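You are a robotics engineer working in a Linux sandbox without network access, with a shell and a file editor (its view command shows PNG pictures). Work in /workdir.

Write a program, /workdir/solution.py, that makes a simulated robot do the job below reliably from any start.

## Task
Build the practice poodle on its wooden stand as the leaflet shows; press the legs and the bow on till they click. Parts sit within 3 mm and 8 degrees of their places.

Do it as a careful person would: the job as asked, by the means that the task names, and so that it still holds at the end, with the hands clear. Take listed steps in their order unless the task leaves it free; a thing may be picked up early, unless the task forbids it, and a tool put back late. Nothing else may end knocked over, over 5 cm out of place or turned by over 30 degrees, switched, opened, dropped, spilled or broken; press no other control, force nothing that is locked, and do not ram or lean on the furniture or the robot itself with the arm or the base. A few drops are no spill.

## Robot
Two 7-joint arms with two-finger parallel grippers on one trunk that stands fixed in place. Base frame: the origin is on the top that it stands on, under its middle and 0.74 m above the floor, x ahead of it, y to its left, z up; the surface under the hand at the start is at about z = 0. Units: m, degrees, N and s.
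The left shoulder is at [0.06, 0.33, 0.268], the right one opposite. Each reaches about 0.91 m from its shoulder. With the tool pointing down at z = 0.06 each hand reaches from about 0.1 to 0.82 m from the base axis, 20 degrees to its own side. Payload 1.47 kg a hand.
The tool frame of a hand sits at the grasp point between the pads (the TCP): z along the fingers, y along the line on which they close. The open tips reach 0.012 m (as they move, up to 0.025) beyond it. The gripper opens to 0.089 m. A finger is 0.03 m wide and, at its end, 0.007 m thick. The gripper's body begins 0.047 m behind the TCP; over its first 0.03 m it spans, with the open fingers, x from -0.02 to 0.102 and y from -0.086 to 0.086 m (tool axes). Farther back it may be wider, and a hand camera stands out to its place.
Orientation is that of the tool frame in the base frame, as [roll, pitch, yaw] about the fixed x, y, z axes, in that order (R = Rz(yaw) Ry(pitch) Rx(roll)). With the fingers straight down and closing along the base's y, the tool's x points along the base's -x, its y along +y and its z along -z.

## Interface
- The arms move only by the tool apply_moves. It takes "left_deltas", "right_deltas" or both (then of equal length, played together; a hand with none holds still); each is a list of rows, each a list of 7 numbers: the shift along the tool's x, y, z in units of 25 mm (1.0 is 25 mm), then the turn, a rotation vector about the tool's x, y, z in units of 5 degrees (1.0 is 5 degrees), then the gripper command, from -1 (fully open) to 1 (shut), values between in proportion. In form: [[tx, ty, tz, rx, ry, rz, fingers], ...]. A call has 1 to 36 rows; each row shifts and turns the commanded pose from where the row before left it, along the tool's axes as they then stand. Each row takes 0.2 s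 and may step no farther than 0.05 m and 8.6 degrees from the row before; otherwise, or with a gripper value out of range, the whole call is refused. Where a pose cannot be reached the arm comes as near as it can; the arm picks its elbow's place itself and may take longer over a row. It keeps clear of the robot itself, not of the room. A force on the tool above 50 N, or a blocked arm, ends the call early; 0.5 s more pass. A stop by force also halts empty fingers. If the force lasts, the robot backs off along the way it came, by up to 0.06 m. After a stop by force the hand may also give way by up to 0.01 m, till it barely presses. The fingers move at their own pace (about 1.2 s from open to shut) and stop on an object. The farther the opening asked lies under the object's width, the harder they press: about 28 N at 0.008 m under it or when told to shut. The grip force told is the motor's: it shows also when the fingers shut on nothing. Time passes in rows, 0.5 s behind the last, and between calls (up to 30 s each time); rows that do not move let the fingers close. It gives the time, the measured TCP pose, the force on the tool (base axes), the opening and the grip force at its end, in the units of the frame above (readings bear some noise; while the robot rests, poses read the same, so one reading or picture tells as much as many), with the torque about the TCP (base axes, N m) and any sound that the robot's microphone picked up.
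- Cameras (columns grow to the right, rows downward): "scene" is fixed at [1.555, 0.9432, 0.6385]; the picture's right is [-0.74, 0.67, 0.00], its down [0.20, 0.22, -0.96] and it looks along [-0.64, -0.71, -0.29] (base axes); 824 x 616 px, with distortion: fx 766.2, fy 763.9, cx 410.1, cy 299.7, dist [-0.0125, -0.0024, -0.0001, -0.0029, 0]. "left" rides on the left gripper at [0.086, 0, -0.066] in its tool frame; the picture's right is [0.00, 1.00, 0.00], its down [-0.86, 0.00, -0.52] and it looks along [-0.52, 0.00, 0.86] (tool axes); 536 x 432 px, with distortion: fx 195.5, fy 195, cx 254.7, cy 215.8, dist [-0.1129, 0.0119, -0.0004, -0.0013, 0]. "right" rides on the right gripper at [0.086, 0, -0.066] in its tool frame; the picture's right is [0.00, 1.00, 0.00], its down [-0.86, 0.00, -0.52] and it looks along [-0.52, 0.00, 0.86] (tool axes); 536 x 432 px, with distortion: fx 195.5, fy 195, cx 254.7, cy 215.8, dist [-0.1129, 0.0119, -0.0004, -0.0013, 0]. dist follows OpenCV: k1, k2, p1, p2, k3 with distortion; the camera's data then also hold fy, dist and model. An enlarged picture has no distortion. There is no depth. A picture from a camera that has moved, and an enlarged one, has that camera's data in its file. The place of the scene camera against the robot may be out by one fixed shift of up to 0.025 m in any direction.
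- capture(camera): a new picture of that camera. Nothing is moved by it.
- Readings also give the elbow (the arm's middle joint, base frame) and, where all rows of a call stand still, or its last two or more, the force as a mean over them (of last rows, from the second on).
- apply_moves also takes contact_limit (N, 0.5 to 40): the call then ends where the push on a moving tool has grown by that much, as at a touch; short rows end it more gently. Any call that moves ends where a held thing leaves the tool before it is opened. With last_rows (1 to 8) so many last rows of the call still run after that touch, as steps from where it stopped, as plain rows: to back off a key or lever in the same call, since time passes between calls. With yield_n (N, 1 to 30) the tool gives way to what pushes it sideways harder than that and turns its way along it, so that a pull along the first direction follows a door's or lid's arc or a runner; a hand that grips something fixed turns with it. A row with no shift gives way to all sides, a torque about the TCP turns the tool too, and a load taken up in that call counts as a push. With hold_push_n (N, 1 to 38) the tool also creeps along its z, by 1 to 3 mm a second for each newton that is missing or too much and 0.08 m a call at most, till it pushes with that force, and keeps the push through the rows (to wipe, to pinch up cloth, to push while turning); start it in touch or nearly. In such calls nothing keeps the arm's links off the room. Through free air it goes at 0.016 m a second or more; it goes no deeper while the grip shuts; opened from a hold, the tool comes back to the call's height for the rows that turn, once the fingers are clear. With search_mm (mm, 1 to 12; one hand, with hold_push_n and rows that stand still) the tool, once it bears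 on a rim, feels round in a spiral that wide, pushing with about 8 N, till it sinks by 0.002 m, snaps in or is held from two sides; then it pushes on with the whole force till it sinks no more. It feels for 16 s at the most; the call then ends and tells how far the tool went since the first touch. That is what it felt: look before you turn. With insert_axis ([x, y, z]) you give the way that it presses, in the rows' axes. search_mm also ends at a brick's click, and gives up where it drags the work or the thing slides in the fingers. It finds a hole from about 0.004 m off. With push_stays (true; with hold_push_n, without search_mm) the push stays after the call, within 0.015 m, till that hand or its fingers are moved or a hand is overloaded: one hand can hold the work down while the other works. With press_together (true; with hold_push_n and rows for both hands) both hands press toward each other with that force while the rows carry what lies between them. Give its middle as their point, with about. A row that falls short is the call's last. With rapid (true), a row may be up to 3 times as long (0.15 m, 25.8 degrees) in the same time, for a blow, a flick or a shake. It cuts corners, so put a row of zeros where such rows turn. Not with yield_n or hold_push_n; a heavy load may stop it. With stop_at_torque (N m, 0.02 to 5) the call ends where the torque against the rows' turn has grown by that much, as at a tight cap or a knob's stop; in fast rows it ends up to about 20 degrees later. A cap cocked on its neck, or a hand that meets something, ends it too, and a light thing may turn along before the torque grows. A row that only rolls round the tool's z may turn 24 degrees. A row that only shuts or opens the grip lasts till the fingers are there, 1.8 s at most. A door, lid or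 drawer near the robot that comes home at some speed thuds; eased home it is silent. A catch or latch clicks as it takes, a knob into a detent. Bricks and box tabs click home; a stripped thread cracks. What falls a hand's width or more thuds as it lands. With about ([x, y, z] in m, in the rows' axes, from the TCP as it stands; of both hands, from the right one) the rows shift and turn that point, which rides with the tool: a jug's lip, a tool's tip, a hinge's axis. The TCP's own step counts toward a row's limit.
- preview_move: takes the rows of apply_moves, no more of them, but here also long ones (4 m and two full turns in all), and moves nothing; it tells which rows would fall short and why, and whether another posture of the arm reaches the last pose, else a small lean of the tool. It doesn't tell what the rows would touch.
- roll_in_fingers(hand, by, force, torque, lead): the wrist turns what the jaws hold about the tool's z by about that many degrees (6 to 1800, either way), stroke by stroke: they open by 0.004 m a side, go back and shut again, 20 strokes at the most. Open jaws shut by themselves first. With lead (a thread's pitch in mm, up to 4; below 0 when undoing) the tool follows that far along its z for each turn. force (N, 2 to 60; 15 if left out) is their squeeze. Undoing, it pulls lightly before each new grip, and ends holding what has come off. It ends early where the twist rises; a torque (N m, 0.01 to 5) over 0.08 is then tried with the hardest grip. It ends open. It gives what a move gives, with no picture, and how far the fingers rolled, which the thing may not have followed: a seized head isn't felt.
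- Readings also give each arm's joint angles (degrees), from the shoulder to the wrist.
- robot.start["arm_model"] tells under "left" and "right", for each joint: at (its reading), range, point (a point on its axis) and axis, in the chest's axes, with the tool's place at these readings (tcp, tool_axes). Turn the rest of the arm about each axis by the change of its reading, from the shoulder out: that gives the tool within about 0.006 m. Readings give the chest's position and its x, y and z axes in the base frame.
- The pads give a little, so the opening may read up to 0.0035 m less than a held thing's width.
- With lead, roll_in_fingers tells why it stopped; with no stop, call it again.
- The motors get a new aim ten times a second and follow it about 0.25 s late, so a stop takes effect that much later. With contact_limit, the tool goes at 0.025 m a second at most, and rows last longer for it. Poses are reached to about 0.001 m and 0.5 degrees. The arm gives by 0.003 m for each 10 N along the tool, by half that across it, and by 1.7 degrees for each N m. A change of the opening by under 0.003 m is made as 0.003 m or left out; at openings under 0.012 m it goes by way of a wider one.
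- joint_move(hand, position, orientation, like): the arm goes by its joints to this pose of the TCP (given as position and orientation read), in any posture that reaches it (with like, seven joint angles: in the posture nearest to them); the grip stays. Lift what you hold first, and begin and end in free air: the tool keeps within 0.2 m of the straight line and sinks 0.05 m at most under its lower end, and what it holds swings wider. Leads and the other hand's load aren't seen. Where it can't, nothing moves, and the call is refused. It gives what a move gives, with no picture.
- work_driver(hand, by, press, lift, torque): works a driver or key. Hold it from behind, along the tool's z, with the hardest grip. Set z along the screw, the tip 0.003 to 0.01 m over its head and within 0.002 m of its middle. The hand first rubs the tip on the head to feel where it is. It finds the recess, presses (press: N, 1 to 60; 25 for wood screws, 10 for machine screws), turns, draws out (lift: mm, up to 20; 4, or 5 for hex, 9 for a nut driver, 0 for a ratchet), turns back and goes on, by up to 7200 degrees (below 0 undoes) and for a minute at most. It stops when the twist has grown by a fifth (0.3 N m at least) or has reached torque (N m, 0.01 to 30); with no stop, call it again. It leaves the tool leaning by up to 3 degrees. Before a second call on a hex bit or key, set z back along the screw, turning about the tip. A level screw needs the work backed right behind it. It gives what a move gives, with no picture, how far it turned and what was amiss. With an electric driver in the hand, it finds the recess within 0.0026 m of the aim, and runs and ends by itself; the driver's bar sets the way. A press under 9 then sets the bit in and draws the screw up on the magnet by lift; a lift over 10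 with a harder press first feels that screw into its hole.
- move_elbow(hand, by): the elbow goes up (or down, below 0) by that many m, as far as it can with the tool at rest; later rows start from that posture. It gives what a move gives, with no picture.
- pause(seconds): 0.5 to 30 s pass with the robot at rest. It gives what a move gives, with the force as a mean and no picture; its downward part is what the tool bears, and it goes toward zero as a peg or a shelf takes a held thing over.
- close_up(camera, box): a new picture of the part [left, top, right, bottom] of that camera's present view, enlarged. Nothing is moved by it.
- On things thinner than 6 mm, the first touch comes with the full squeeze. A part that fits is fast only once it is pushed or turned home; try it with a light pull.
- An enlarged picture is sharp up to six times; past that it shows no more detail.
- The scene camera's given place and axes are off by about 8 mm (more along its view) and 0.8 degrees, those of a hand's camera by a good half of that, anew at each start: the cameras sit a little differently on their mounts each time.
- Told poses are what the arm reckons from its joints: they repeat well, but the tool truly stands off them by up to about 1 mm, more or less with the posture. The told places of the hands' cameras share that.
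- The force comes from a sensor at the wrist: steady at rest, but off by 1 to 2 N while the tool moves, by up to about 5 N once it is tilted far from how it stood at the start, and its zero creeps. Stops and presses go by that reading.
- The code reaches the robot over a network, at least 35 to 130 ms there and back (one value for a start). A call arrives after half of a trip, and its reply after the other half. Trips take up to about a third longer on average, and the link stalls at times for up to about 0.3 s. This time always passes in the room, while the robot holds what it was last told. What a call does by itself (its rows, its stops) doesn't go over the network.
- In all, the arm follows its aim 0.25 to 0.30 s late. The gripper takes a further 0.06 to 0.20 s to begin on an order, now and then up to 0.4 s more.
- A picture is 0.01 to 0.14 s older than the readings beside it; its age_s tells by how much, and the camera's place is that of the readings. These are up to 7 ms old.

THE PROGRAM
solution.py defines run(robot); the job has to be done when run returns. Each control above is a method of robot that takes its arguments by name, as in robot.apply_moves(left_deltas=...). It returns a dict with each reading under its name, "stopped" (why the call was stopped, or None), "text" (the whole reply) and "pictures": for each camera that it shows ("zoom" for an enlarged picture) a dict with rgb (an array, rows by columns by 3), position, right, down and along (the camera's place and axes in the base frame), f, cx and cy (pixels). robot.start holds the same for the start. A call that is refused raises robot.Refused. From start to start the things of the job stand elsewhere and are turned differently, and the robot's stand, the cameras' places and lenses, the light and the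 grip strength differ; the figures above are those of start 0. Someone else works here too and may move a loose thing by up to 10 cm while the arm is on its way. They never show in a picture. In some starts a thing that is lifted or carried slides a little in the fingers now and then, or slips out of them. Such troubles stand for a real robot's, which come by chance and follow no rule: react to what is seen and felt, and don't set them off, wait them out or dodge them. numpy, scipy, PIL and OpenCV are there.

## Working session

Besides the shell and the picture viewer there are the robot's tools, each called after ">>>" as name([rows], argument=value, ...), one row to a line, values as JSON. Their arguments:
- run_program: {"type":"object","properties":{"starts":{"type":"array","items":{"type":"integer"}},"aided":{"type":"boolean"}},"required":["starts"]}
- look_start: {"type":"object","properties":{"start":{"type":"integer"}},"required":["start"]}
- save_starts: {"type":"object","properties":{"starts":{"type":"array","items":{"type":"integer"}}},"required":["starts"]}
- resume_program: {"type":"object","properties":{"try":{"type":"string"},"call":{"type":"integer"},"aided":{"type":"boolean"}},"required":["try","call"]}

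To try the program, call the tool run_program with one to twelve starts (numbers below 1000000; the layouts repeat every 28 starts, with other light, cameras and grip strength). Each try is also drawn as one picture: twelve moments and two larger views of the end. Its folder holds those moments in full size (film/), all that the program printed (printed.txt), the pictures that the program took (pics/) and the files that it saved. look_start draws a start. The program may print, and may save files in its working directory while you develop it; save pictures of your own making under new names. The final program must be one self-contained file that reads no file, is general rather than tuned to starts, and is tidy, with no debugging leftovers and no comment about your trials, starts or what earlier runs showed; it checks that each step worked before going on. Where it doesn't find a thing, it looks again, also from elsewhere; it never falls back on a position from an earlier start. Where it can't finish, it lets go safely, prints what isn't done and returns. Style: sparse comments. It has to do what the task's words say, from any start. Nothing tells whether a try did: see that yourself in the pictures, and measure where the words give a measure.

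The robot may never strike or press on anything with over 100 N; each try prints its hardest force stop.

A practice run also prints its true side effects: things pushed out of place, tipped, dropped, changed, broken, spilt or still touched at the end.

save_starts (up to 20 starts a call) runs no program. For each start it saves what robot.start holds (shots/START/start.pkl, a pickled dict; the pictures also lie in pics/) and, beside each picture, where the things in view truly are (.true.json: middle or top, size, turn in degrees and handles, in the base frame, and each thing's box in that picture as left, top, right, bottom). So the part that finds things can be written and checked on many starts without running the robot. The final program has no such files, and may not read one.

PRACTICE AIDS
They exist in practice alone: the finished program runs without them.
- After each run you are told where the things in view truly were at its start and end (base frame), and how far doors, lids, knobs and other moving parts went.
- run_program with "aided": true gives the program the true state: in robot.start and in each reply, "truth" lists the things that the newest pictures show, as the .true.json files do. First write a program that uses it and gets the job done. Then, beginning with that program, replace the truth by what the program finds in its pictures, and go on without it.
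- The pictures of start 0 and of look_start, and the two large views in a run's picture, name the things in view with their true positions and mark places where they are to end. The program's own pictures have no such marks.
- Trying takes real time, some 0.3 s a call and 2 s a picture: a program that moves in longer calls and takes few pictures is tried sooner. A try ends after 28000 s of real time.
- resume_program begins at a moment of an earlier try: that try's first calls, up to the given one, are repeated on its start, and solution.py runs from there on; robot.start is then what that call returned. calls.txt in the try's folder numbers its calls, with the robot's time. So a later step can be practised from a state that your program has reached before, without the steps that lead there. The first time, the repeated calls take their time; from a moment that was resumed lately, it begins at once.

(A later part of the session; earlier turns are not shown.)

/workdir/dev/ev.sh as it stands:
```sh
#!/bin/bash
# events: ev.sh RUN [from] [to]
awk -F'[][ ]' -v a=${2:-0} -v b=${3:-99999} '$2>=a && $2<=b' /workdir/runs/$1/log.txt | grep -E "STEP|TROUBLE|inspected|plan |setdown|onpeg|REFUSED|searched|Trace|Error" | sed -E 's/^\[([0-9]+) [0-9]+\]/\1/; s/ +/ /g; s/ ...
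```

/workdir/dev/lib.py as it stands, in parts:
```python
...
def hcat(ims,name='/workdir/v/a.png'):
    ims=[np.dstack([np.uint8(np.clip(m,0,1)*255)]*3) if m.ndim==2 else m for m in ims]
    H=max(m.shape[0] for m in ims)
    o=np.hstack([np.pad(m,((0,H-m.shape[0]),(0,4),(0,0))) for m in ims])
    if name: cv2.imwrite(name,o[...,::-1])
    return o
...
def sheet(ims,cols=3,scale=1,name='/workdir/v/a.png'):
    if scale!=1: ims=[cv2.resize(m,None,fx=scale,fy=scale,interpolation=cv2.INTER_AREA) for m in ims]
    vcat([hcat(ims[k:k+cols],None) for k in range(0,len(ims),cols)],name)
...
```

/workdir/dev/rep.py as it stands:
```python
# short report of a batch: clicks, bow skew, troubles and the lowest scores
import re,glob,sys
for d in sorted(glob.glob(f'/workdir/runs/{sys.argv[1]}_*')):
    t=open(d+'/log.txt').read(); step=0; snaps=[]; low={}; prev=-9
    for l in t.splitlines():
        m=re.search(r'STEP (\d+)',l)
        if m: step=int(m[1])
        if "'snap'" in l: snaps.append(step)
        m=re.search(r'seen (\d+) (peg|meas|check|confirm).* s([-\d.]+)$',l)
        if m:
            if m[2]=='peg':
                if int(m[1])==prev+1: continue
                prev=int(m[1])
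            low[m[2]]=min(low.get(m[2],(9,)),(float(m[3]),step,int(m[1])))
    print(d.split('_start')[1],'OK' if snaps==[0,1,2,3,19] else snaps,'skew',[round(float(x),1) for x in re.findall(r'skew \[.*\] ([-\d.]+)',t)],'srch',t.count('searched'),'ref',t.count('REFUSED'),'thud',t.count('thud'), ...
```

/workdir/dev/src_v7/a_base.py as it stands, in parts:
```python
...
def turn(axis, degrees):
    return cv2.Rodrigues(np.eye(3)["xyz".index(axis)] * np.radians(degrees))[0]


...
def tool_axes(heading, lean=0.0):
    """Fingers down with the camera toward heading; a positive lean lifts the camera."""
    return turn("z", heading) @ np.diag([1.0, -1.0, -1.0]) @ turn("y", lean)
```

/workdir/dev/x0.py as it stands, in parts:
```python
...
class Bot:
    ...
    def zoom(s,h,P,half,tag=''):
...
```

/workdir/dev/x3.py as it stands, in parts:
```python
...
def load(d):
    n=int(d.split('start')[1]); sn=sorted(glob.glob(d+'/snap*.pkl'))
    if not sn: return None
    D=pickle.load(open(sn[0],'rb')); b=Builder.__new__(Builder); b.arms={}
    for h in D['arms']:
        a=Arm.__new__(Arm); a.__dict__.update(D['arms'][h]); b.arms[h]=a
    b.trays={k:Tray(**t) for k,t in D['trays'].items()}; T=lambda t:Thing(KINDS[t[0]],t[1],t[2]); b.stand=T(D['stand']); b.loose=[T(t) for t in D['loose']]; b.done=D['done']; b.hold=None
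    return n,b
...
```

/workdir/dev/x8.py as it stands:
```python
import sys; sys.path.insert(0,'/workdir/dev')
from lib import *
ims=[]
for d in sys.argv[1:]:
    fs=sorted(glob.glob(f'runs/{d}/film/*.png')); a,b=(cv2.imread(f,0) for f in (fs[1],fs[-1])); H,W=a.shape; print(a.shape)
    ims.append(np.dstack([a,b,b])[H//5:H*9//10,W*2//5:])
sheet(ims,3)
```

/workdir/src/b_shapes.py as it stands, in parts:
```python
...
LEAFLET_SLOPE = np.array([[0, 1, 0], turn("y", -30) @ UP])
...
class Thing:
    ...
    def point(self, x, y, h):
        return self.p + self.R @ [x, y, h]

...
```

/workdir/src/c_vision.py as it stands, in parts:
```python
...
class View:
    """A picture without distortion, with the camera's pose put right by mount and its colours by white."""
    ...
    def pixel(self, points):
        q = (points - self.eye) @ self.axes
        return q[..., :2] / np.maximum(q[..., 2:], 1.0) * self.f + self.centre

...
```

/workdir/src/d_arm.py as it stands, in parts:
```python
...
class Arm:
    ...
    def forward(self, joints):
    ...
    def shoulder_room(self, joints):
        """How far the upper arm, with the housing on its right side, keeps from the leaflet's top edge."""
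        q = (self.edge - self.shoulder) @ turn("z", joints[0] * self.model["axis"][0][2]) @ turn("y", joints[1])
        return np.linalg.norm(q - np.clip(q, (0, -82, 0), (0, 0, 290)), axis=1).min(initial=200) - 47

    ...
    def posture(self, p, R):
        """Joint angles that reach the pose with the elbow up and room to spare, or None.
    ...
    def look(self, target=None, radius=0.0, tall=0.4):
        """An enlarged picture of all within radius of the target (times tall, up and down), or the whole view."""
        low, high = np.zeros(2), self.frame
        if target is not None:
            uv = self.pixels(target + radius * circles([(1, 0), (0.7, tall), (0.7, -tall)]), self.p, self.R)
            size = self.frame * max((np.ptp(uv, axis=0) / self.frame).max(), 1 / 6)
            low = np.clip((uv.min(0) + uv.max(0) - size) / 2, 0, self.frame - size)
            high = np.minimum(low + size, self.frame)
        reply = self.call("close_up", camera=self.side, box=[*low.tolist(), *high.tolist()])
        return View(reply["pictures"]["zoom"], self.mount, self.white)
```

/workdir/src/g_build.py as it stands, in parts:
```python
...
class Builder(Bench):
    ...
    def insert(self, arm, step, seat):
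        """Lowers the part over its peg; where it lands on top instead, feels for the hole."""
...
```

>>> run_program(starts=[7032,7035,7042,7044,7043,7039,7049,7034])

```text
start 7032: the program ran to its end; ended at 716 s after 507 calls; force stops 0; side effects: none; picture: runs/051_start7032/film.png
truly, at the start (base frame, m): poodle stand middle [0.466, 0.044, 0.019], turned 83.0 degrees; ankle pompom middle [0.526, -0.339, 0.018], turned 89.0 degrees; ankle pompom middle [0.527, -0.284, 0.018], turned 89.0 degrees; ankle pompom middle [0.528, -0.229, 0.018], turned 89.0 degrees; ankle pompom middle [0.529, -0.174, 0.018], turned 89.0 degrees; poodle body middle [0.388, -0.271, 0.064], turned 89.0 degrees; hip rosette middle [0.463, -0.338, 0.014], turned 89.0 degrees; hip rosette middle [0.464, -0.278, 0.014], turned 89.0 degrees; poodle tail middle [0.464, -0.173, 0.032], turned 89.0 degrees; tail pompom middle [0.466, -0.223, 0.02], turned 89.0 degrees; neck ruff middle [0.573, 0.244, 0.016], turned 89.0 degrees; poodle collar middle [0.575, 0.328, 0.01], turned 116.0 degrees; poodle head middle [0.384, 0.264, 0.041], turned 89.0 degrees; poodle ear middle [0.463, 0.236, 0.025], turned 89.0 degrees; poodle ear middle [0.464, 0.291, 0.025], turned 89.0 degrees; topknot middle [0.575, 0.467, 0.011], turned 77.0 degrees
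truly, at the end (base frame, m): poodle stand middle [0.466, 0.043, 0.019], turned 83.0 degrees; ankle pompom middle [0.479, -0.007, 0.048], turned 87.0 degrees; ankle pompom middle [0.492, 0.088, 0.048], turned 39.0 degrees; ankle pompom middle [0.439, -0.001, 0.048], turned 82.0 degrees; ankle pompom middle [0.452, 0.093, 0.048], turned 82.0 degrees; poodle body middle [0.467, 0.043, 0.163], turned 83.0 degrees; hip rosette middle [0.477, 0.004, 0.176], turned 82.0 degrees; hip rosette middle [0.446, 0.007, 0.176], turned 29.0 degrees; poodle tail middle [0.458, -0.027, 0.192], turned 111.0 degrees; tail pompom middle [0.458, -0.026, 0.222], turned 112.0 degrees; neck ruff middle [0.472, 0.095, 0.184], turned 66.0 degrees; poodle collar middle [0.472, 0.095, 0.201], turned 94.0 degrees; poodle head middle [0.475, 0.111, 0.245], turned 82.0 degrees; poodle ear middle [0.439, 0.099, 0.233], turned 94.0 degrees; poodle ear middle [0.507, 0.09, 0.233], turned 81.0 degrees; topknot middle [0.473, 0.094, 0.259], turned -20.0 degrees
leaflet moved 1 least turn 25 room {'left': (13, 466), 'right': (99, 222)}
real 1047 cpu 41 calls [507, 715.8] pics 168

start 7035: the program ran to its end; ended at 749 s after 512 calls; force stops 0; side effects: none; picture: runs/051_start7035/film.png
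truly, at the start (base frame, m): poodle stand middle [0.486, 0.092, 0.019], turned 91.0 degrees; ankle pompom middle [0.553, -0.272, 0.018], turned 94.0 degrees; ankle pompom middle [0.549, -0.217, 0.018], turned 94.0 degrees; ankle pompom middle [0.545, -0.162, 0.018], turned 94.0 degrees; ankle pompom middle [0.541, -0.107, 0.018], turned 94.0 degrees; poodle body middle [0.408, -0.217, 0.064], turned 94.0 degrees; hip rosette middle [0.49, -0.276, 0.014], turned 94.0 degrees; hip rosette middle [0.486, -0.217, 0.014], turned 94.0 degrees; poodle tail middle [0.476, -0.112, 0.032], turned 94.0 degrees; tail pompom middle [0.482, -0.162, 0.02], turned 94.0 degrees; neck ruff middle [0.562, 0.295, 0.016], turned 92.0 degrees; poodle collar middle [0.525, 0.462, 0.01], turned 130.0 degrees; poodle head middle [0.372, 0.304, 0.041], turned 92.0 degrees; poodle ear middle [0.452, 0.281, 0.025], turned 92.0 degrees; poodle ear middle [0.503, 0.341, 0.025], turned -16.0 degrees; topknot middle [0.56, 0.4, 0.015], turned 178.0 degrees
truly, at the end (base frame, m): poodle stand middle [0.485, 0.092, 0.019], turned 91.0 degrees; ankle pompom middle [0.506, 0.044, 0.048], turned 111.0 degrees; ankle pompom middle [0.505, 0.14, 0.048], turned 50.0 degrees; ankle pompom middle [0.467, 0.044, 0.048], turned 80.0 degrees; ankle pompom middle [0.464, 0.14, 0.048], turned 65.0 degrees; poodle body middle [0.486, 0.091, 0.163], turned 91.0 degrees; hip rosette middle [0.502, 0.054, 0.176], turned 96.0 degrees; hip rosette middle [0.471, 0.054, 0.176], turned 35.0 degrees; poodle tail middle [0.487, 0.02, 0.192], turned 111.0 degrees; tail pompom middle [0.488, 0.021, 0.222], turned 125.0 degrees; neck ruff middle [0.485, 0.144, 0.184], turned 63.0 degrees; poodle collar middle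 [0.484, 0.143, 0.201], turned 10.0 degrees; poodle head middle [0.484, 0.159, 0.245], turned 92.0 degrees; poodle ear middle [0.451, 0.142, 0.233], turned 92.0 degrees; poodle ear middle [0.519, 0.144, 0.233], turned -13.0 degrees; topknot middle [0.485, 0.143, 0.259], turned 123.0 degrees
leaflet moved 1 least turn 25 room {'left': (22, 380), 'right': (97, 218)}
real 1071 cpu 44 calls [512, 749.0] pics 172

start 7042: the program ran to its end; ended at 745 s after 507 calls; force stops 0; side effects: none; picture: runs/051_start7042/film.png
truly, at the start (base frame, m): poodle stand middle [0.451, 0.076, 0.019], turned 93.0 degrees; ankle pompom middle [0.543, -0.292, 0.018], turned 92.0 degrees; ankle pompom middle [0.542, -0.237, 0.018], turned 92.0 degrees; ankle pompom middle [0.54, -0.182, 0.018], turned 92.0 degrees; ankle pompom middle [0.538, -0.128, 0.018], turned 92.0 degrees; poodle body middle [0.402, -0.232, 0.064], turned 92.0 degrees; hip rosette middle [0.48, -0.294, 0.014], turned 92.0 degrees; hip rosette middle [0.479, -0.234, 0.014], turned 92.0 degrees; poodle tail middle [0.474, -0.129, 0.032], turned 92.0 degrees; tail pompom middle [0.477, -0.179, 0.02], turned 92.0 degrees; neck ruff middle [0.552, 0.294, 0.016], turned 94.0 degrees; poodle collar middle [0.529, 0.448, 0.01], turned 40.0 degrees; poodle head middle [0.362, 0.298, 0.041], turned 94.0 degrees; poodle ear middle [0.443, 0.277, 0.025], turned 94.0 degrees; poodle ear middle [0.479, 0.37, 0.025], turned -127.0 degrees; topknot middle [0.363, 0.417, 0.015], turned -13.0 degrees
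truly, at the end (base frame, m): poodle stand middle [0.451, 0.076, 0.019], turned 93.0 degrees; ankle pompom middle [0.473, 0.028, 0.048], turned 150.0 degrees; ankle pompom middle [0.468, 0.125, 0.048], turned 50.0 degrees; ankle pompom middle [0.433, 0.026, 0.048], turned 80.0 degrees; ankle pompom middle [0.429, 0.122, 0.048], turned 80.0 degrees; poodle body middle [0.452, 0.076, 0.163], turned 93.0 degrees; hip rosette middle [0.469, 0.04, 0.176], turned 94.0 degrees; hip rosette middle [0.438, 0.038, 0.176], turned 35.0 degrees; poodle tail middle [0.455, 0.006, 0.192], turned 108.0 degrees; tail pompom middle [0.455, 0.006, 0.222], turned 126.0 degrees; neck ruff middle [0.45, 0.129, 0.184], turned 66.0 degrees; poodle collar middle [0.45, 0.128, 0.201], turned -63.0 degrees; poodle head middle [0.448, 0.145, 0.245], turned 93.0 degrees; poodle ear middle [0.415, 0.126, 0.233], turned 96.0 degrees; poodle ear middle [0.483, 0.13, 0.233], turned -123.0 degrees; topknot middle [0.448, 0.128, 0.259], turned -56.0 degrees
leaflet moved 3 least turn 25 room {'left': (22, 381), 'right': (111, 220)}
real 1037 cpu 41 calls [507, 744.3] pics 168

start 7044: the program ran to its end; ended at 744 s after 514 calls; force stops 0; side effects: none; picture: runs/051_start7044/film.png
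truly, at the start (base frame, m): poodle stand middle [0.502, 0.087, 0.019], turned 101.0 degrees; ankle pompom middle [0.541, -0.3, 0.018], turned 93.0 degrees; ankle pompom middle [0.539, -0.245, 0.018], turned 93.0 degrees; ankle pompom middle [0.536, -0.19, 0.018], turned 93.0 degrees; ankle pompom middle [0.534, -0.135, 0.018], turned 93.0 degrees; poodle body middle [0.399, -0.242, 0.064], turned 93.0 degrees; hip rosette middle [0.478, -0.303, 0.014], turned 93.0 degrees; hip rosette middle [0.476, -0.243, 0.014], turned 93.0 degrees; poodle tail middle [0.469, -0.138, 0.032], turned 93.0 degrees; tail pompom middle [0.473, -0.188, 0.02], turned 93.0 degrees; neck ruff middle [0.576, 0.294, 0.016], turned 91.0 degrees; poodle collar middle [0.575, 0.423, 0.01], turned 127.0 degrees; poodle head middle [0.386, 0.306, 0.041], turned 91.0 degrees; poodle ear middle [0.466, 0.281, 0.025], turned 91.0 degrees; poodle ear middle [0.452, 0.413, 0.025], turned 62.0 degrees; topknot middle [0.385, 0.382, 0.015], turned 170.0 degrees
truly, at the end (base frame, m): poodle stand middle [0.502, 0.087, 0.019], turned 101.0 degrees; ankle pompom middle [0.531, 0.044, 0.048], turned 119.0 degrees; ankle pompom middle [0.513, 0.138, 0.048], turned 60.0 degrees; ankle pompom middle [0.492, 0.036, 0.048], turned 75.0 degrees; ankle pompom middle [0.474, 0.13, 0.048], turned 75.0 degrees; poodle body middle [0.503, 0.087, 0.163], turned 101.0 degrees; hip rosette middle [0.525, 0.053, 0.176], turned 104.0 degrees; hip rosette middle [0.495, 0.047, 0.176], turned 44.0 degrees; poodle tail middle [0.517, 0.017, 0.192], turned 118.0 degrees; tail pompom middle [0.517, 0.018, 0.222], turned 119.0 degrees; neck ruff middle [0.492, 0.138, 0.184], turned 73.0 degrees; poodle collar middle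 [0.493, 0.138, 0.201], turned 94.0 degrees; poodle head middle [0.49, 0.154, 0.245], turned 101.0 degrees; poodle ear middle [0.459, 0.131, 0.233], turned 103.0 degrees; poodle ear middle [0.527, 0.144, 0.233], turned 59.0 degrees; topknot middle [0.493, 0.137, 0.259], turned 136.0 degrees
leaflet moved 1 least turn 25 room {'left': (31, 484), 'right': (108, 223)}
real 1052 cpu 39 calls [514, 744.1] pics 169

start 7043: the program ran to its end; ended at 761 s after 524 calls; force stops 0; side effects: none; picture: runs/051_start7043/film.png
truly, at the start (base frame, m): poodle stand middle [0.505, 0.001, 0.019], turned -90.0 degrees; ankle pompom middle [0.547, -0.364, 0.018], turned 95.0 degrees; ankle pompom middle [0.543, -0.31, 0.018], turned 95.0 degrees; ankle pompom middle [0.538, -0.255, 0.018], turned 95.0 degrees; ankle pompom middle [0.534, -0.2, 0.018], turned 95.0 degrees; poodle body middle [0.402, -0.311, 0.064], turned 95.0 degrees; hip rosette middle [0.485, -0.37, 0.014], turned 95.0 degrees; hip rosette middle [0.48, -0.31, 0.014], turned 95.0 degrees; poodle tail middle [0.469, -0.206, 0.032], turned 95.0 degrees; tail pompom middle [0.475, -0.255, 0.02], turned 95.0 degrees; neck ruff middle [0.571, 0.226, 0.016], turned 95.0 degrees; poodle collar middle [0.492, 0.449, 0.006], turned 178.0 degrees; poodle head middle [0.38, 0.227, 0.041], turned 95.0 degrees; poodle ear middle [0.462, 0.207, 0.025], turned 95.0 degrees; poodle ear middle [0.467, 0.355, 0.025], turned -84.0 degrees; topknot middle [0.38, 0.369, 0.015], turned 87.0 degrees
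truly, at the end (base frame, m): poodle stand middle [0.505, 0.001, 0.019], turned -90.0 degrees; ankle pompom middle [0.524, -0.047, 0.048], turned 113.0 degrees; ankle pompom middle [0.525, 0.049, 0.048], turned 156.0 degrees; ankle pompom middle [0.484, -0.047, 0.048], turned -10.0 degrees; ankle pompom middle [0.485, 0.049, 0.048], turned 79.0 degrees; poodle body middle [0.505, 0.002, 0.163], turned 90.0 degrees; hip rosette middle [0.52, -0.036, 0.176], turned 95.0 degrees; hip rosette middle [0.49, -0.036, 0.176], turned 109.0 degrees; poodle tail middle [0.505, -0.069, 0.192], turned 124.0 degrees; tail pompom middle [0.506, -0.07, 0.222], turned 108.0 degrees; neck ruff middle [0.505, 0.053, 0.184], turned 79.0 degrees; poodle collar middle [0.505, 0.053, 0.201], turned 103.0 degrees; poodle head middle [0.506, 0.07, 0.245], turned 90.0 degrees; poodle ear middle [0.471, 0.054, 0.233], turned 110.0 degrees; poodle ear middle [0.54, 0.054, 0.233], turned -84.0 degrees; topknot middle [0.506, 0.054, 0.259], turned -33.0 degrees
ankle pompom: stopped (right hand): the held thing left the tool; the commanded pose is now the measured one
leaflet moved 2 least turn 25 room {'left': (33, 504), 'right': (110, 243)}
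real 1065 cpu 49 calls [524, 760.5] pics 178

start 7039: the program ran to its end; ended at 743 s after 521 calls; force stops 0; side effects: none; picture: runs/051_start7039/film.png
truly, at the start (base frame, m): poodle stand middle [0.465, 0.025, 0.019], turned 88.0 degrees; ankle pompom middle [0.48, -0.345, 0.018], turned 86.0 degrees; ankle pompom middle [0.484, -0.29, 0.018], turned 86.0 degrees; ankle pompom middle [0.488, -0.235, 0.018], turned 86.0 degrees; ankle pompom middle [0.493, -0.18, 0.018], turned 86.0 degrees; poodle body middle [0.345, -0.269, 0.064], turned 86.0 degrees; hip rosette middle [0.417, -0.34, 0.014], turned 86.0 degrees; hip rosette middle [0.422, -0.28, 0.014], turned 86.0 degrees; poodle tail middle [0.428, -0.175, 0.032], turned 86.0 degrees; tail pompom middle [0.426, -0.225, 0.02], turned 86.0 degrees; neck ruff middle [0.597, 0.238, 0.016], turned 91.0 degrees; poodle collar middle [0.421, 0.4, 0.01], turned -27.0 degrees; poodle head middle [0.407, 0.252, 0.041], turned 91.0 degrees; poodle ear middle [0.488, 0.226, 0.025], turned 91.0 degrees; poodle ear middle [0.403, 0.344, 0.025], turned 151.0 degrees; topknot middle [0.499, 0.396, 0.015], turned -119.0 degrees
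truly, at the end (base frame, m): poodle stand middle [0.465, 0.025, 0.019], turned 87.0 degrees; ankle pompom middle [0.482, -0.023, 0.048], turned 97.0 degrees; ankle pompom middle [0.487, 0.072, 0.048], turned 52.0 degrees; ankle pompom middle [0.443, -0.022, 0.048], turned 82.0 degrees; ankle pompom middle [0.447, 0.075, 0.048], turned 82.0 degrees; poodle body middle [0.465, 0.025, 0.163], turned 87.0 degrees; hip rosette middle [0.478, -0.014, 0.176], turned 83.0 degrees; hip rosette middle [0.448, -0.013, 0.176], turned 45.0 degrees; poodle tail middle [0.461, -0.046, 0.192], turned 98.0 degrees; tail pompom middle [0.462, -0.046, 0.222], turned 113.0 degrees; neck ruff middle [0.468, 0.076, 0.184], turned 72.0 degrees; poodle collar middle [0.467, 0.077, 0.201], turned -151.0 degrees; poodle head middle [0.468, 0.093, 0.245], turned 87.0 degrees; poodle ear middle [0.434, 0.078, 0.233], turned 103.0 degrees; poodle ear middle [0.502, 0.075, 0.233], turned 148.0 degrees; topknot middle [0.467, 0.077, 0.259], turned 119.0 degrees
leaflet moved 2 least turn 25 room {'left': (29, 480), 'right': (114, 214)}
real 1094 cpu 45 calls [521, 743.0] pics 170

start 7049: the program ran to its end; ended at 1057 s after 645 calls; force stops 0; side effects: none; picture: runs/051_start7049/film.png
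truly, at the start (base frame, m): poodle stand middle [0.481, -0.055, 0.019], turned 144.0 degrees; ankle pompom middle [0.738, -0.291, 0.018], turned 132.0 degrees; ankle pompom middle [0.701, -0.25, 0.018], turned 132.0 degrees; ankle pompom middle [0.665, -0.209, 0.018], turned 132.0 degrees; ankle pompom middle [0.628, -0.168, 0.018], turned 132.0 degrees; poodle body middle [0.59, -0.336, 0.064], turned 132.0 degrees; hip rosette middle [0.691, -0.333, 0.014], turned 132.0 degrees; hip rosette middle [0.651, -0.288, 0.014], turned 132.0 degrees; poodle tail middle [0.58, -0.211, 0.032], turned 132.0 degrees; tail pompom middle [0.614, -0.247, 0.02], turned 132.0 degrees; neck ruff middle [0.386, 0.172, 0.016], turned 132.0 degrees; poodle collar middle [0.31, 0.248, 0.01], turned -113.0 degrees; poodle head middle [0.233, 0.058, 0.041], turned 132.0 degrees; poodle ear middle [0.31, 0.092, 0.025], turned 132.0 degrees; poodle ear middle [0.24, 0.311, 0.021], turned 123.0 degrees; topknot middle [0.183, 0.191, 0.015], turned 132.0 degrees
truly, at the end (base frame, m): poodle stand middle [0.48, -0.056, 0.019], turned 144.0 degrees; ankle pompom middle [0.531, -0.068, 0.048], turned 165.0 degrees; ankle pompom middle [0.453, -0.012, 0.048], turned 172.0 degrees; ankle pompom middle [0.429, -0.044, 0.048], turned -175.0 degrees; ankle pompom middle [0.507, -0.1, 0.048], turned -9.0 degrees; poodle body middle [0.48, -0.056, 0.163], turned 144.0 degrees; hip rosette middle [0.52, -0.066, 0.176], turned -179.0 degrees; hip rosette middle [0.501, -0.09, 0.176], turned 170.0 degrees; poodle tail middle [0.537, -0.098, 0.192], turned 132.0 degrees; tail pompom middle [0.538, -0.098, 0.222], turned 140.0 degrees; neck ruff middle [0.438, -0.024, 0.184], turned 125.0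 degrees; poodle collar middle [0.439, -0.025, 0.201], turned -133.0 degrees; poodle head middle [0.425, -0.015, 0.245], turned 143.0 degrees; poodle ear middle [0.417, -0.052, 0.233], turned 49.0 degrees; poodle ear middle [0.459, 0.002, 0.233], turned 58.0 degrees; topknot middle [0.438, -0.025, 0.259], turned -158.0 degrees
ankle pompom: stopped in row 10 (right hand): the held thing left the tool; the commanded pose is now the measured one
head: stopped in row 12 (left hand): the held thing left the tool; the commanded pose is now the measured one
leaflet moved 11 least turn -inf room {'left': (153, 0), 'right': (28, 477)}
real 1593 cpu 210 calls [645, 1056.9] pics 206

start 7034: the program ran to its end; ended at 1104 s after 606 calls; force stops 0; side effects: none; picture: runs/051_start7034/film.png
truly, at the start (base frame, m): poodle stand middle [0.411, 0.019, 0.019], turned 128.0 degrees; ankle pompom middle [0.728, -0.223, 0.018], turned 132.0 degrees; ankle pompom middle [0.691, -0.182, 0.018], turned 132.0 degrees; ankle pompom middle [0.655, -0.141, 0.018], turned 132.0 degrees; ankle pompom middle [0.618, -0.1, 0.018], turned 132.0 degrees; poodle body middle [0.58, -0.268, 0.064], turned 132.0 degrees; hip rosette middle [0.681, -0.265, 0.014], turned 132.0 degrees; hip rosette middle [0.641, -0.22, 0.014], turned 132.0 degrees; poodle tail middle [0.57, -0.143, 0.032], turned 132.0 degrees; tail pompom middle [0.604, -0.179, 0.02], turned 132.0 degrees; neck ruff middle [0.372, 0.241, 0.016], turned 131.0 degrees; poodle collar middle [0.172, 0.356, 0.006], turned -9.0 degrees; poodle head middle [0.218, 0.128, 0.041], turned 131.0 degrees; poodle ear middle [0.296, 0.161, 0.025], turned 131.0 degrees; poodle ear middle [0.296, 0.244, 0.025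], turned 41.0 degrees; topknot middle [0.158, 0.217, 0.015], turned 72.0 degrees
truly, at the end (base frame, m): poodle stand middle [0.41, 0.019, 0.019], turned 129.0 degrees; ankle pompom middle [0.456, -0.006, 0.048], turned 156.0 degrees; ankle pompom middle [0.396, 0.069, 0.048], turned -160.0 degrees; ankle pompom middle [0.424, -0.03, 0.048], turned -175.0 degrees; ankle pompom middle [0.364, 0.044, 0.048], turned -160.0 degrees; poodle body middle [0.41, 0.019, 0.163], turned 129.0 degrees; hip rosette middle [0.446, 0.0, 0.176], turned 171.0 degrees; hip rosette middle [0.422, -0.019, 0.176], turned 148.0 degrees; poodle tail middle [0.455, -0.036, 0.192], turned 156.0 degrees; tail pompom middle [0.454, -0.036, 0.222], turned 155.0 degrees; neck ruff middle [0.377, 0.06, 0.184], turned 126.0 degrees; poodle collar middle [0.377, 0.06, 0.201], turned 1.0 degrees; poodle head middle [0.368, 0.073, 0.245], turned 128.0 degrees; poodle ear middle [0.351, 0.039, 0.233], turned 108.0 degrees; poodle ear middle [0.405, 0.081, 0.233], turned 4.0 degrees; topknot middle [0.378, 0.06, 0.259], turned 112.0 degrees
topknot: the right arm fell short
topknot: the right arm fell short
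leaflet moved 1 least turn -inf room {'left': (153, 0), 'right': (27, 530)}
real 1560 cpu 234 calls [606, 1103.8] pics 192
```

```bash
cd /workdir && python dev/rep.py 051; grep "leaflet" runs/051_start7049/log.txt; dev/ev.sh 051_start7049 | cut -c1-900; grep -E "^\[46[3-7] " runs/051_start7032/log.txt | grep -E "joint|apply" | sed -E 's/F \[.*w [0-9.]+ [0-9.]+//' | cut -c1-160; python dev/x8.py 051_start7049 051_start7042 051_start7035 >/dev/null
```

```text
7032 OK skew [0.7] srch 1 ref 0 thud 0 press 31 meas 0.58@18#152 conf 0.49@8#83 chec 0.38@15#136
7034 OK skew [1.4] srch 0 ref 0 thud 0 press 31 meas 0.59@13#117 conf 0.44@14#126 chec 0.36@4#55
7035 OK skew [-1.4] srch 1 ref 0 thud 0 press 31 meas 0.69@15#131 conf 0.47@8#83 chec 0.41@13#122
7039 OK skew [5.2, -0.1, -0.1] srch 1 ref 1 thud 0 press 31 meas 0.70@8#81 conf 0.54@15#133 chec 0.39@15#136
7042 OK skew [-1.0] srch 0 ref 1 thud 0 press 31 meas 0.72@8#81 conf 0.47@8#83 chec 0.37@13#122
7043 OK skew [0.3] srch 0 ref 0 thud 1 press 25 meas 0.71@15#141 conf 0.52@8#93 chec 0.42@3#47
7044 OK skew [0.4, 0.4] srch 0 ref 0 thud 0 press 31 meas 0.69@8#81 conf 0.44@8#83 chec 0.38@3#47
7049 OK skew [0.5, 0.8] srch 4 ref 0 thud 2 press 31 meas 0.71@15#159 conf 0.45@8#111 chec 0.39@2#39
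[31 45]   pic 12 locate_leaflet/set_up
[32 45]   pic 13 locate_leaflet/set_up
[32 45] leaflet 0.47 [ 363.9 -243.     0. ] 41.59
[644 1057]   pic 204 locate_leaflet/_build
[645 1057]   pic 205 locate_leaflet/_build
[645 1057] leaflet 0.41 [ 368.3 -240.2    0. ] 39.73

37 STEP 0 leg; 39 plan right 0 0.0 [0. 0. 75] clear [9.2, 24] tilt 0.0
69 STEP 1 leg; 71 plan right 0 0.0 [0. 0. 75] clear [9.2, 24] tilt 0.0
101 STEP 2 leg; 103 plan right 0 2.0 [-11 -0. 73] clear [17, 9.5] tilt 0.0
132 STEP 3 leg; 134 plan right 0 2.0 [-11 0. 73] clear [24, 9.5] tilt 0.0
162 STEP 4 ankle pompom; 164 plan right 0 1.5 [0. 0. 38] clear [12, 4.4] tilt 0.0; 173 T stopped in row 10 (right hand): the held thing left the tool; the commanded pose is 
175 STEP 4 ankle pompom; 190 I [664 -208 17] tilt 0.0 sunk 0.0 0.75 ; 203 plan right 0 1.5 [0. 0. 38] clear [12, 4.4] tilt 0.0; 224 searched [-0.8 -0.9 3.6]
228 STEP 5 ankle pompom; 244 I [639 -179 20] tilt 85 sunk 2.2 0.88 ; 244 plan left 2 13 [-11 0. 28] clear [1.4, 4.5] tilt 0.0; 258 setdown [359 115 11 ] [0.2 -0.2 -2.7]; 271 I [357 113 17] tilt 0.0 sunk 0.0 0.86 
271 STEP 5 ankle pompom; 274 plan right 0 1.5 [-0. -0. 38] clear [12, 4.4] tilt 0.0
294 STEP 6 ankle pompom; 297 plan right 0 1.5 [0. 0. 38] clear [12, 4.4] tilt 0.0
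317 STEP 7 ankle pompom; 319 plan right 0 1.5 [0. 0. 38] clear [15, 4.4] tilt 0.0
339 STEP 8 body; 341 plan right 0 0.0 [8. -0. 49] clear [24, 24] tilt 0.0
360 STEP 9 hip rosette; 362 plan right 0 0.0 [0. 0. 27] clear [8.6, 6.0] tilt 0.0; 380 searched [0.2 -0.1 -0.2]
383 STEP 10 hip rosette; 385 plan right 0 0.0 [0. 0. 27] clear [16, 5.1] tilt 0.0
403 STEP 11 tail; 405 plan right 0 0.0 [0. 0. 46] clear [9.9, 5.6] tilt 0.0
423 STEP 12 tail pompom; 425 plan right 0 0.0 [0. 0. 31] clear [14, 16] tilt 0.0
443 STEP 13 neck ruff; 446 plan left 0 0.0 [0. 0. 25] clear [20, 17] tilt 0.0; 464 searched [-1.8 2.2 -0.6]
467 STEP 14 collar; 469 plan right 0 0.75 [0. 0. 28] clear [24, 4.8] tilt 0.0
489 STEP 15 head; 493 plan left 0 2.0 [10 0. 67] clear [24, 24] tilt 0.0; 502 T stopped in row 12 (left hand): the held thing left the tool; the commanded pose is n
504 STEP 15 head; 517 I [253 17 40] tilt 0.0 sunk 0.0 0.71 ; 517 plan left 0 0.0 [0. 0. 68] clear [24, 24] tilt 0.0; 535 searched [0.1 -0. 0.2]
538 STEP 16 ear; 540 plan left 0 1.5 [-6. -0. 33] clear [10, 6.6] tilt 0.0
558 STEP 17 ear; 561 plan right 0 10 [-18 0. 39] clear [5.8, 8.4] tilt 0.0
580 STEP 18 topknot; 584 plan right 0 0.0 [0. 0. 27] clear [11, 13] tilt 0.0
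604 STEP 19 bow; 608 plan right 0 2.25 [-16 -0. 18] clear [24, 8.1] tilt 90
[464 656]     l apply 7 {} [576.3 467.4  52. ] [-179.9, 0.0, 74.9]  [12, 29, -29, 112, 20, 43, 45] 
[466 658]     l apply 5 {'contact_limit': 5} [576.4 466.9  27.4] [-179.8, 0.0, 74.9]  [11, 32, -27, 112, 22, 40, 44] 
```

View /workdir/runs/051_start7049/film.png

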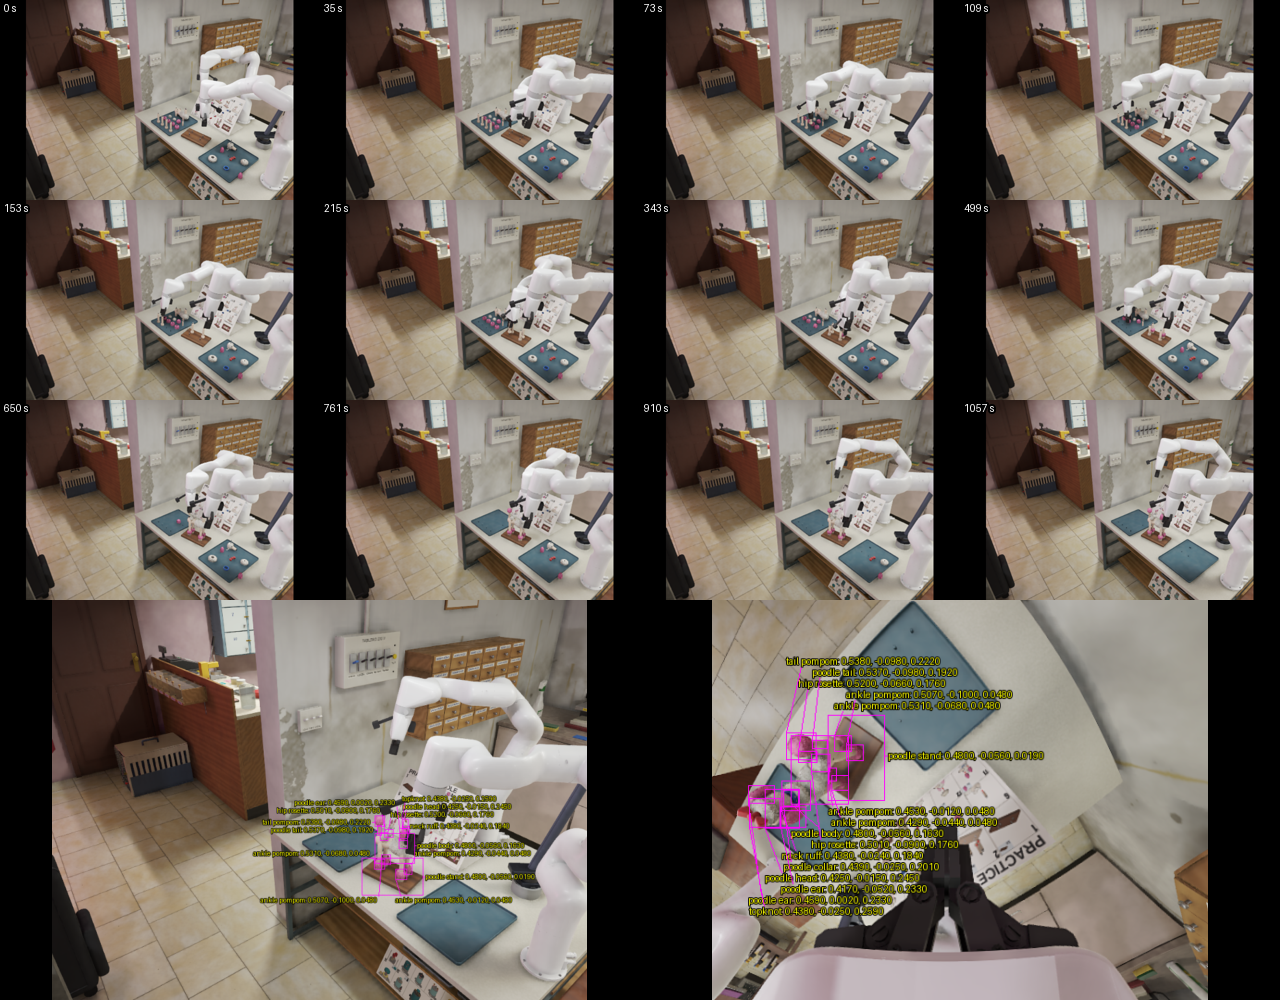

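```bash
cd /workdir && python - <<'E'
import sys; sys.path.insert(0,'/workdir/dev')
from lib import *
A=pickle.load(open('runs/051_start7049/log.pkl','rb')); ims=[]
for i,j in (12,204),(13,205):
    o=[]
    for z in A[i],A[j]:
        v=View(z,z['mount'],z['white']); s,y=np.mgrid[340:-20:-1,-240:240]; P=np.array([363.9,-243,0])+np.dstack([y,s])@LEAFLET_SLOPE@turn('z',41.6).T
        o.append(cv2.remap(v.rgb,np.float32(v.pixel(P)),None,cv2.INTER_CUBIC)[...,1])
    ims.append(np.dstack([o[0],o[1],o[1]]))
hcat(ims)
E
grep -E " r (joint|apply)" runs/051_start7049/log.txt | sed -E 's/F \[.*w [0-9.]+ [0-9.]+//' | awk -F'[][ ]' '$2>465' | cut -c1-130 | awk 'NR%3==0' | head -30
```

```text
[473 739]     r apply 5 {} [269.4 175.3  76.7] [-179.8, 0.2, 59.9]  [66, 25, 1, 109, 0, 45, 7] 
[479 744]     r apply 1 {} [310.6 248.1  32.4] [-179.9, 0.1, 59.9]  [65, 44, 1, 85, -1, 50, 7] 
[483 752]     r apply 8 {} [438.6 -25.8 287.6] [180.0, 0.0, 38.9]  [-21, 2, 61, 105, -2, 73, 1] 
[487 759]     r apply 1 {} [439.1 -24.9 219.9] [180.0, 0.0, 39.0]  [-18, 7, 59, 113, -7, 62, 5] 
[491 764]     r joint 0  [ 481.2 -329.4  420.1] [179.8, -9.9, 0.0]  [-21, -18, 17, 105, 5, 82, -5] 
[566 917]     r apply 6 {} [239.7 313.3  78.7] [180.0, -24.0, 120.0]  [67, 38, 3, 92, 27, 35, -70] 
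[571 925]     r apply 14 {} [239.2 313.2 315.6] [-179.9, -24.0, 120.0]  [67, 26, 2, 73, 19, 65, -56] 
[576 932]     r apply 7 {} [460.    2.8 280.4] [179.9, -24.0, 54.0]  [-27, -15, 60, 123, 30, 44, -37] 
[579 938]     r apply 6 {} [460.8   2.5 305.9] [179.9, -24.0, 54.0]  [-26, -16, 58, 120, 29, 49, -36] 
[586 951]     r apply 1 {} [ 480.3 -330.1  419.8] [-179.9, -9.9, 0.0]  [-20, -18, 16, 105, 6, 81, -5] 
[590 971]     r apply 9 {} [183.4 191.3  56. ] [179.9, 0.0, -29.8]  [57, 27, 20, 112, -13, 42, 115] 
[595 979]     r apply 17 {} [183.7 192.2 365.9] [179.9, 0.0, -29.8]  [56, 14, 24, 78, -5, 89, 110] 
[600 987]     r apply 8 {} [438.3 -25.2 315.7] [179.9, -0.1, 39.3]  [-22, 2, 62, 101, -2, 77, 1] 
[603 992]     r apply 5 {} [438.3 -24.6 316.7] [179.9, -0.1, 39.3]  [-21, 2, 61, 101, -2, 77, 1] 
[610 1002]     r apply 1 {} [ 480.5 -330.2  419.7] [-179.8, -9.9, -0.1]  [-21, -18, 16, 105, 6, 81, -5] 
[614 1009]     r apply 8 {} [249.7 166.   46.2] [-179.9, 0.0, 124.8]  [48, 28, 21, 113, -15, 40, -45] 
[619 1017]     r apply 18 {} [249.7 165.8 400.3] [-179.9, 0.0, 124.8]  [46, 15, 28, 71, -7, 95, -51] 
[623 1025]     r apply 2 {} [422.5 -15.  343.4] [-166.8, -90.0, -49.3]  [69, 12, 3, 115, -78, 105, 129] 
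[627 1031]     r apply 1 {} [423.5 -14.8 288.2] [-179.8, -89.8, -36.3]  [69, 18, 3, 116, -77, 103, 136] 
[631 1036]     r apply 6 {} [423.4 -14.5 399.8] [-171.1, -89.8, -45.0]  [69, 8, 4, 112, -80, 106, 122] 
[635 1043]     r apply 1 {} [386.1 -95.9 349.5] [-180.0, 0.0, 53.8]  [-18, -22, 43, 111, 15, 84, -32] 
[638 1050]     r apply 4 {} [437.9 -25.8 310.7] [-179.3, -0.2, -36.1]  [19, 0, 19, 102, 0, 75, 75] {'heard': 'snap'}
[641 1055]     r joint 0  [386.9 -95.4 349.7] [179.7, 0.0, 53.7]  [-17, -22, 43, 111, 14, 84, -31] 
```

View /workdir/v/a.png

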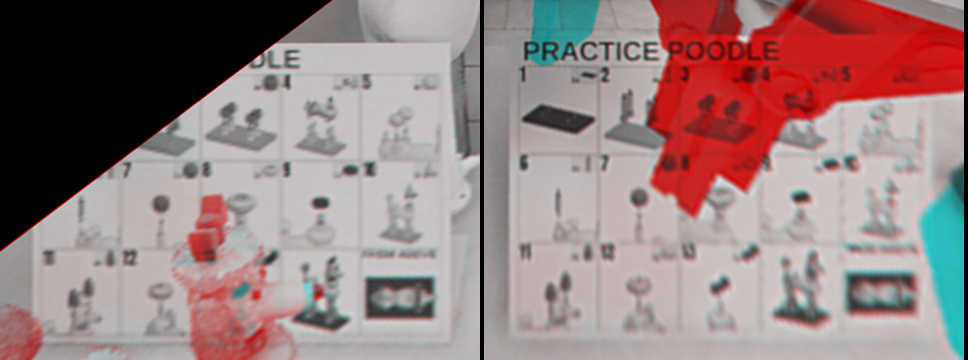

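```bash
cd /workdir && cat > dev/x11.py <<'E'
import sys; sys.path.insert(0,'/workdir/dev')
from x3 import *
for d in '051_start7042','051_start7032','051_start7044':
    n,b=load('runs/'+d); a=b.arms['left']; a.obstacles=np.array([b.stand.point(52,0,280)]); rng=np.random.default_rng(0); edge=a.edge
    poses=[(np.array([rng.uniform(250,680),rng.uniform(0,620),rng.uniform(25,200)]),tool_axes(rng.uniform(-130,130),rng.choice([0,0,24,-24,60,90]))) for _ in range(500)]
    for lt,e in (-np.inf,edge[:0]),(-np.inf,edge),(25,edge),(35,edge):
        a.least_turn,a.edge=lt,e; Q=[a.posture(*p) for p in poses]; ok=[q for q in Q if q is not None]; a.edge=edge
        print(d,lt,len(e),len(ok),'room after 12 deg drift <5:',sum(a.shoulder_room(q-[12,0,0,0,0,0,0])<5 for q in ok),'j2',np.round(np.min(ok,0)[1]),np.round(np.max(ok,0)[1]),'j3',np.round(np.min(ok,0)[2]),'elbow x',round(min(a.forward(q)[3][3][0] for q in ok)))
E
python dev/x11.py; grep -h REFUSED runs/051_*/log.txt | cut -c1-420
```

```text
051_start7042 -inf 0 375 room after 12 deg drift <5: 224 j2 -48.0 70.0 j3 -0.0 elbow x -100
051_start7042 -inf 43 169 room after 12 deg drift <5: 23 j2 -48.0 46.0 j3 -0.0 elbow x -100
051_start7042 25 43 305 room after 12 deg drift <5: 0 j2 -80.0 46.0 j3 -110.0 elbow x -180
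051_start7042 35 43 283 room after 12 deg drift <5: 0 j2 -80.0 46.0 j3 -119.0 elbow x -149
051_start7032 -inf 0 377 room after 12 deg drift <5: 239 j2 -48.0 70.0 j3 -0.0 elbow x -100
051_start7032 -inf 43 154 room after 12 deg drift <5: 22 j2 -48.0 51.0 j3 -0.0 elbow x -100
051_start7032 25 43 313 room after 12 deg drift <5: 0 j2 -80.0 51.0 j3 -110.0 elbow x -180
051_start7032 35 43 293 room after 12 deg drift <5: 0 j2 -80.0 51.0 j3 -119.0 elbow x -149
051_start7044 -inf 0 370 room after 12 deg drift <5: 151 j2 -48.0 70.0 j3 -0.0 elbow x -100
051_start7044 -inf 43 233 room after 12 deg drift <5: 20 j2 -48.0 51.0 j3 -0.0 elbow x -100
051_start7044 25 43 318 room after 12 deg drift <5: 0 j2 -70.0 51.0 j3 -110.0 elbow x -162
051_start7044 35 43 287 room after 12 deg drift <5: 0 j2 -75.0 51.0 j3 -119.0 elbow x -139
[484 692] REFUSED joint_move it found no way there; nothing moved {'hand': 'left', 'position': [0.46777876696716536, 0.09142724570680168, 0.4], 'orientation': [90.10000000000181, -89.88886187043668, -2.562831215575753], 'like': [25.002519714904622, -5.724125399535268, -25.633086462988985, 128.39843062277612, 86.292228570019, 91.14435898293516, -123.09988425569595]}
[487 714] REFUSED joint_move it found no way there; nothing moved {'hand': 'left', 'position': [0.4483963053734019, 0.14341440537716738, 0.4], 'orientation': [-132.03337538673247, -89.8509375016537, -135.2932418615631], 'like': [25.003445426881882, -14.510287719112227, -31.94130876512466, 135.52072821875583, 81.64869228277041, 88.67833338828825, -122.92368048812597]}
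```

```bash
cd /workdir && cat > dev/pc.py <<'E'
# pictures of a final-build run by call number: pc.py RUN from to
import sys; sys.path.insert(0,'/workdir/dev')
from lib import *
d='runs/'+sys.argv[1]; C=[int(l.split()[0]) for l in open(d+'/calls.txt') if 'close_up' in l and l[0].isdigit()]
F=sorted(glob.glob(d+'/pics/*zoom.png'),key=lambda f:int(f.split('/')[-1].split('_')[0])); print(len(C),len(F)); ims=[]
for c,f in zip(C,F):
    if int(sys.argv[2])<=c<=int(sys.argv[3]):
        m=cv2.imread(f)[...,::-1].copy(); cv2.putText(m,str(c),(5,30),0,1,(255,255,0),2); ims.append(m)
sheet(ims,4,.55)
E
python dev/pc.py 046_start7012 418 461
```

```text
215 215
```

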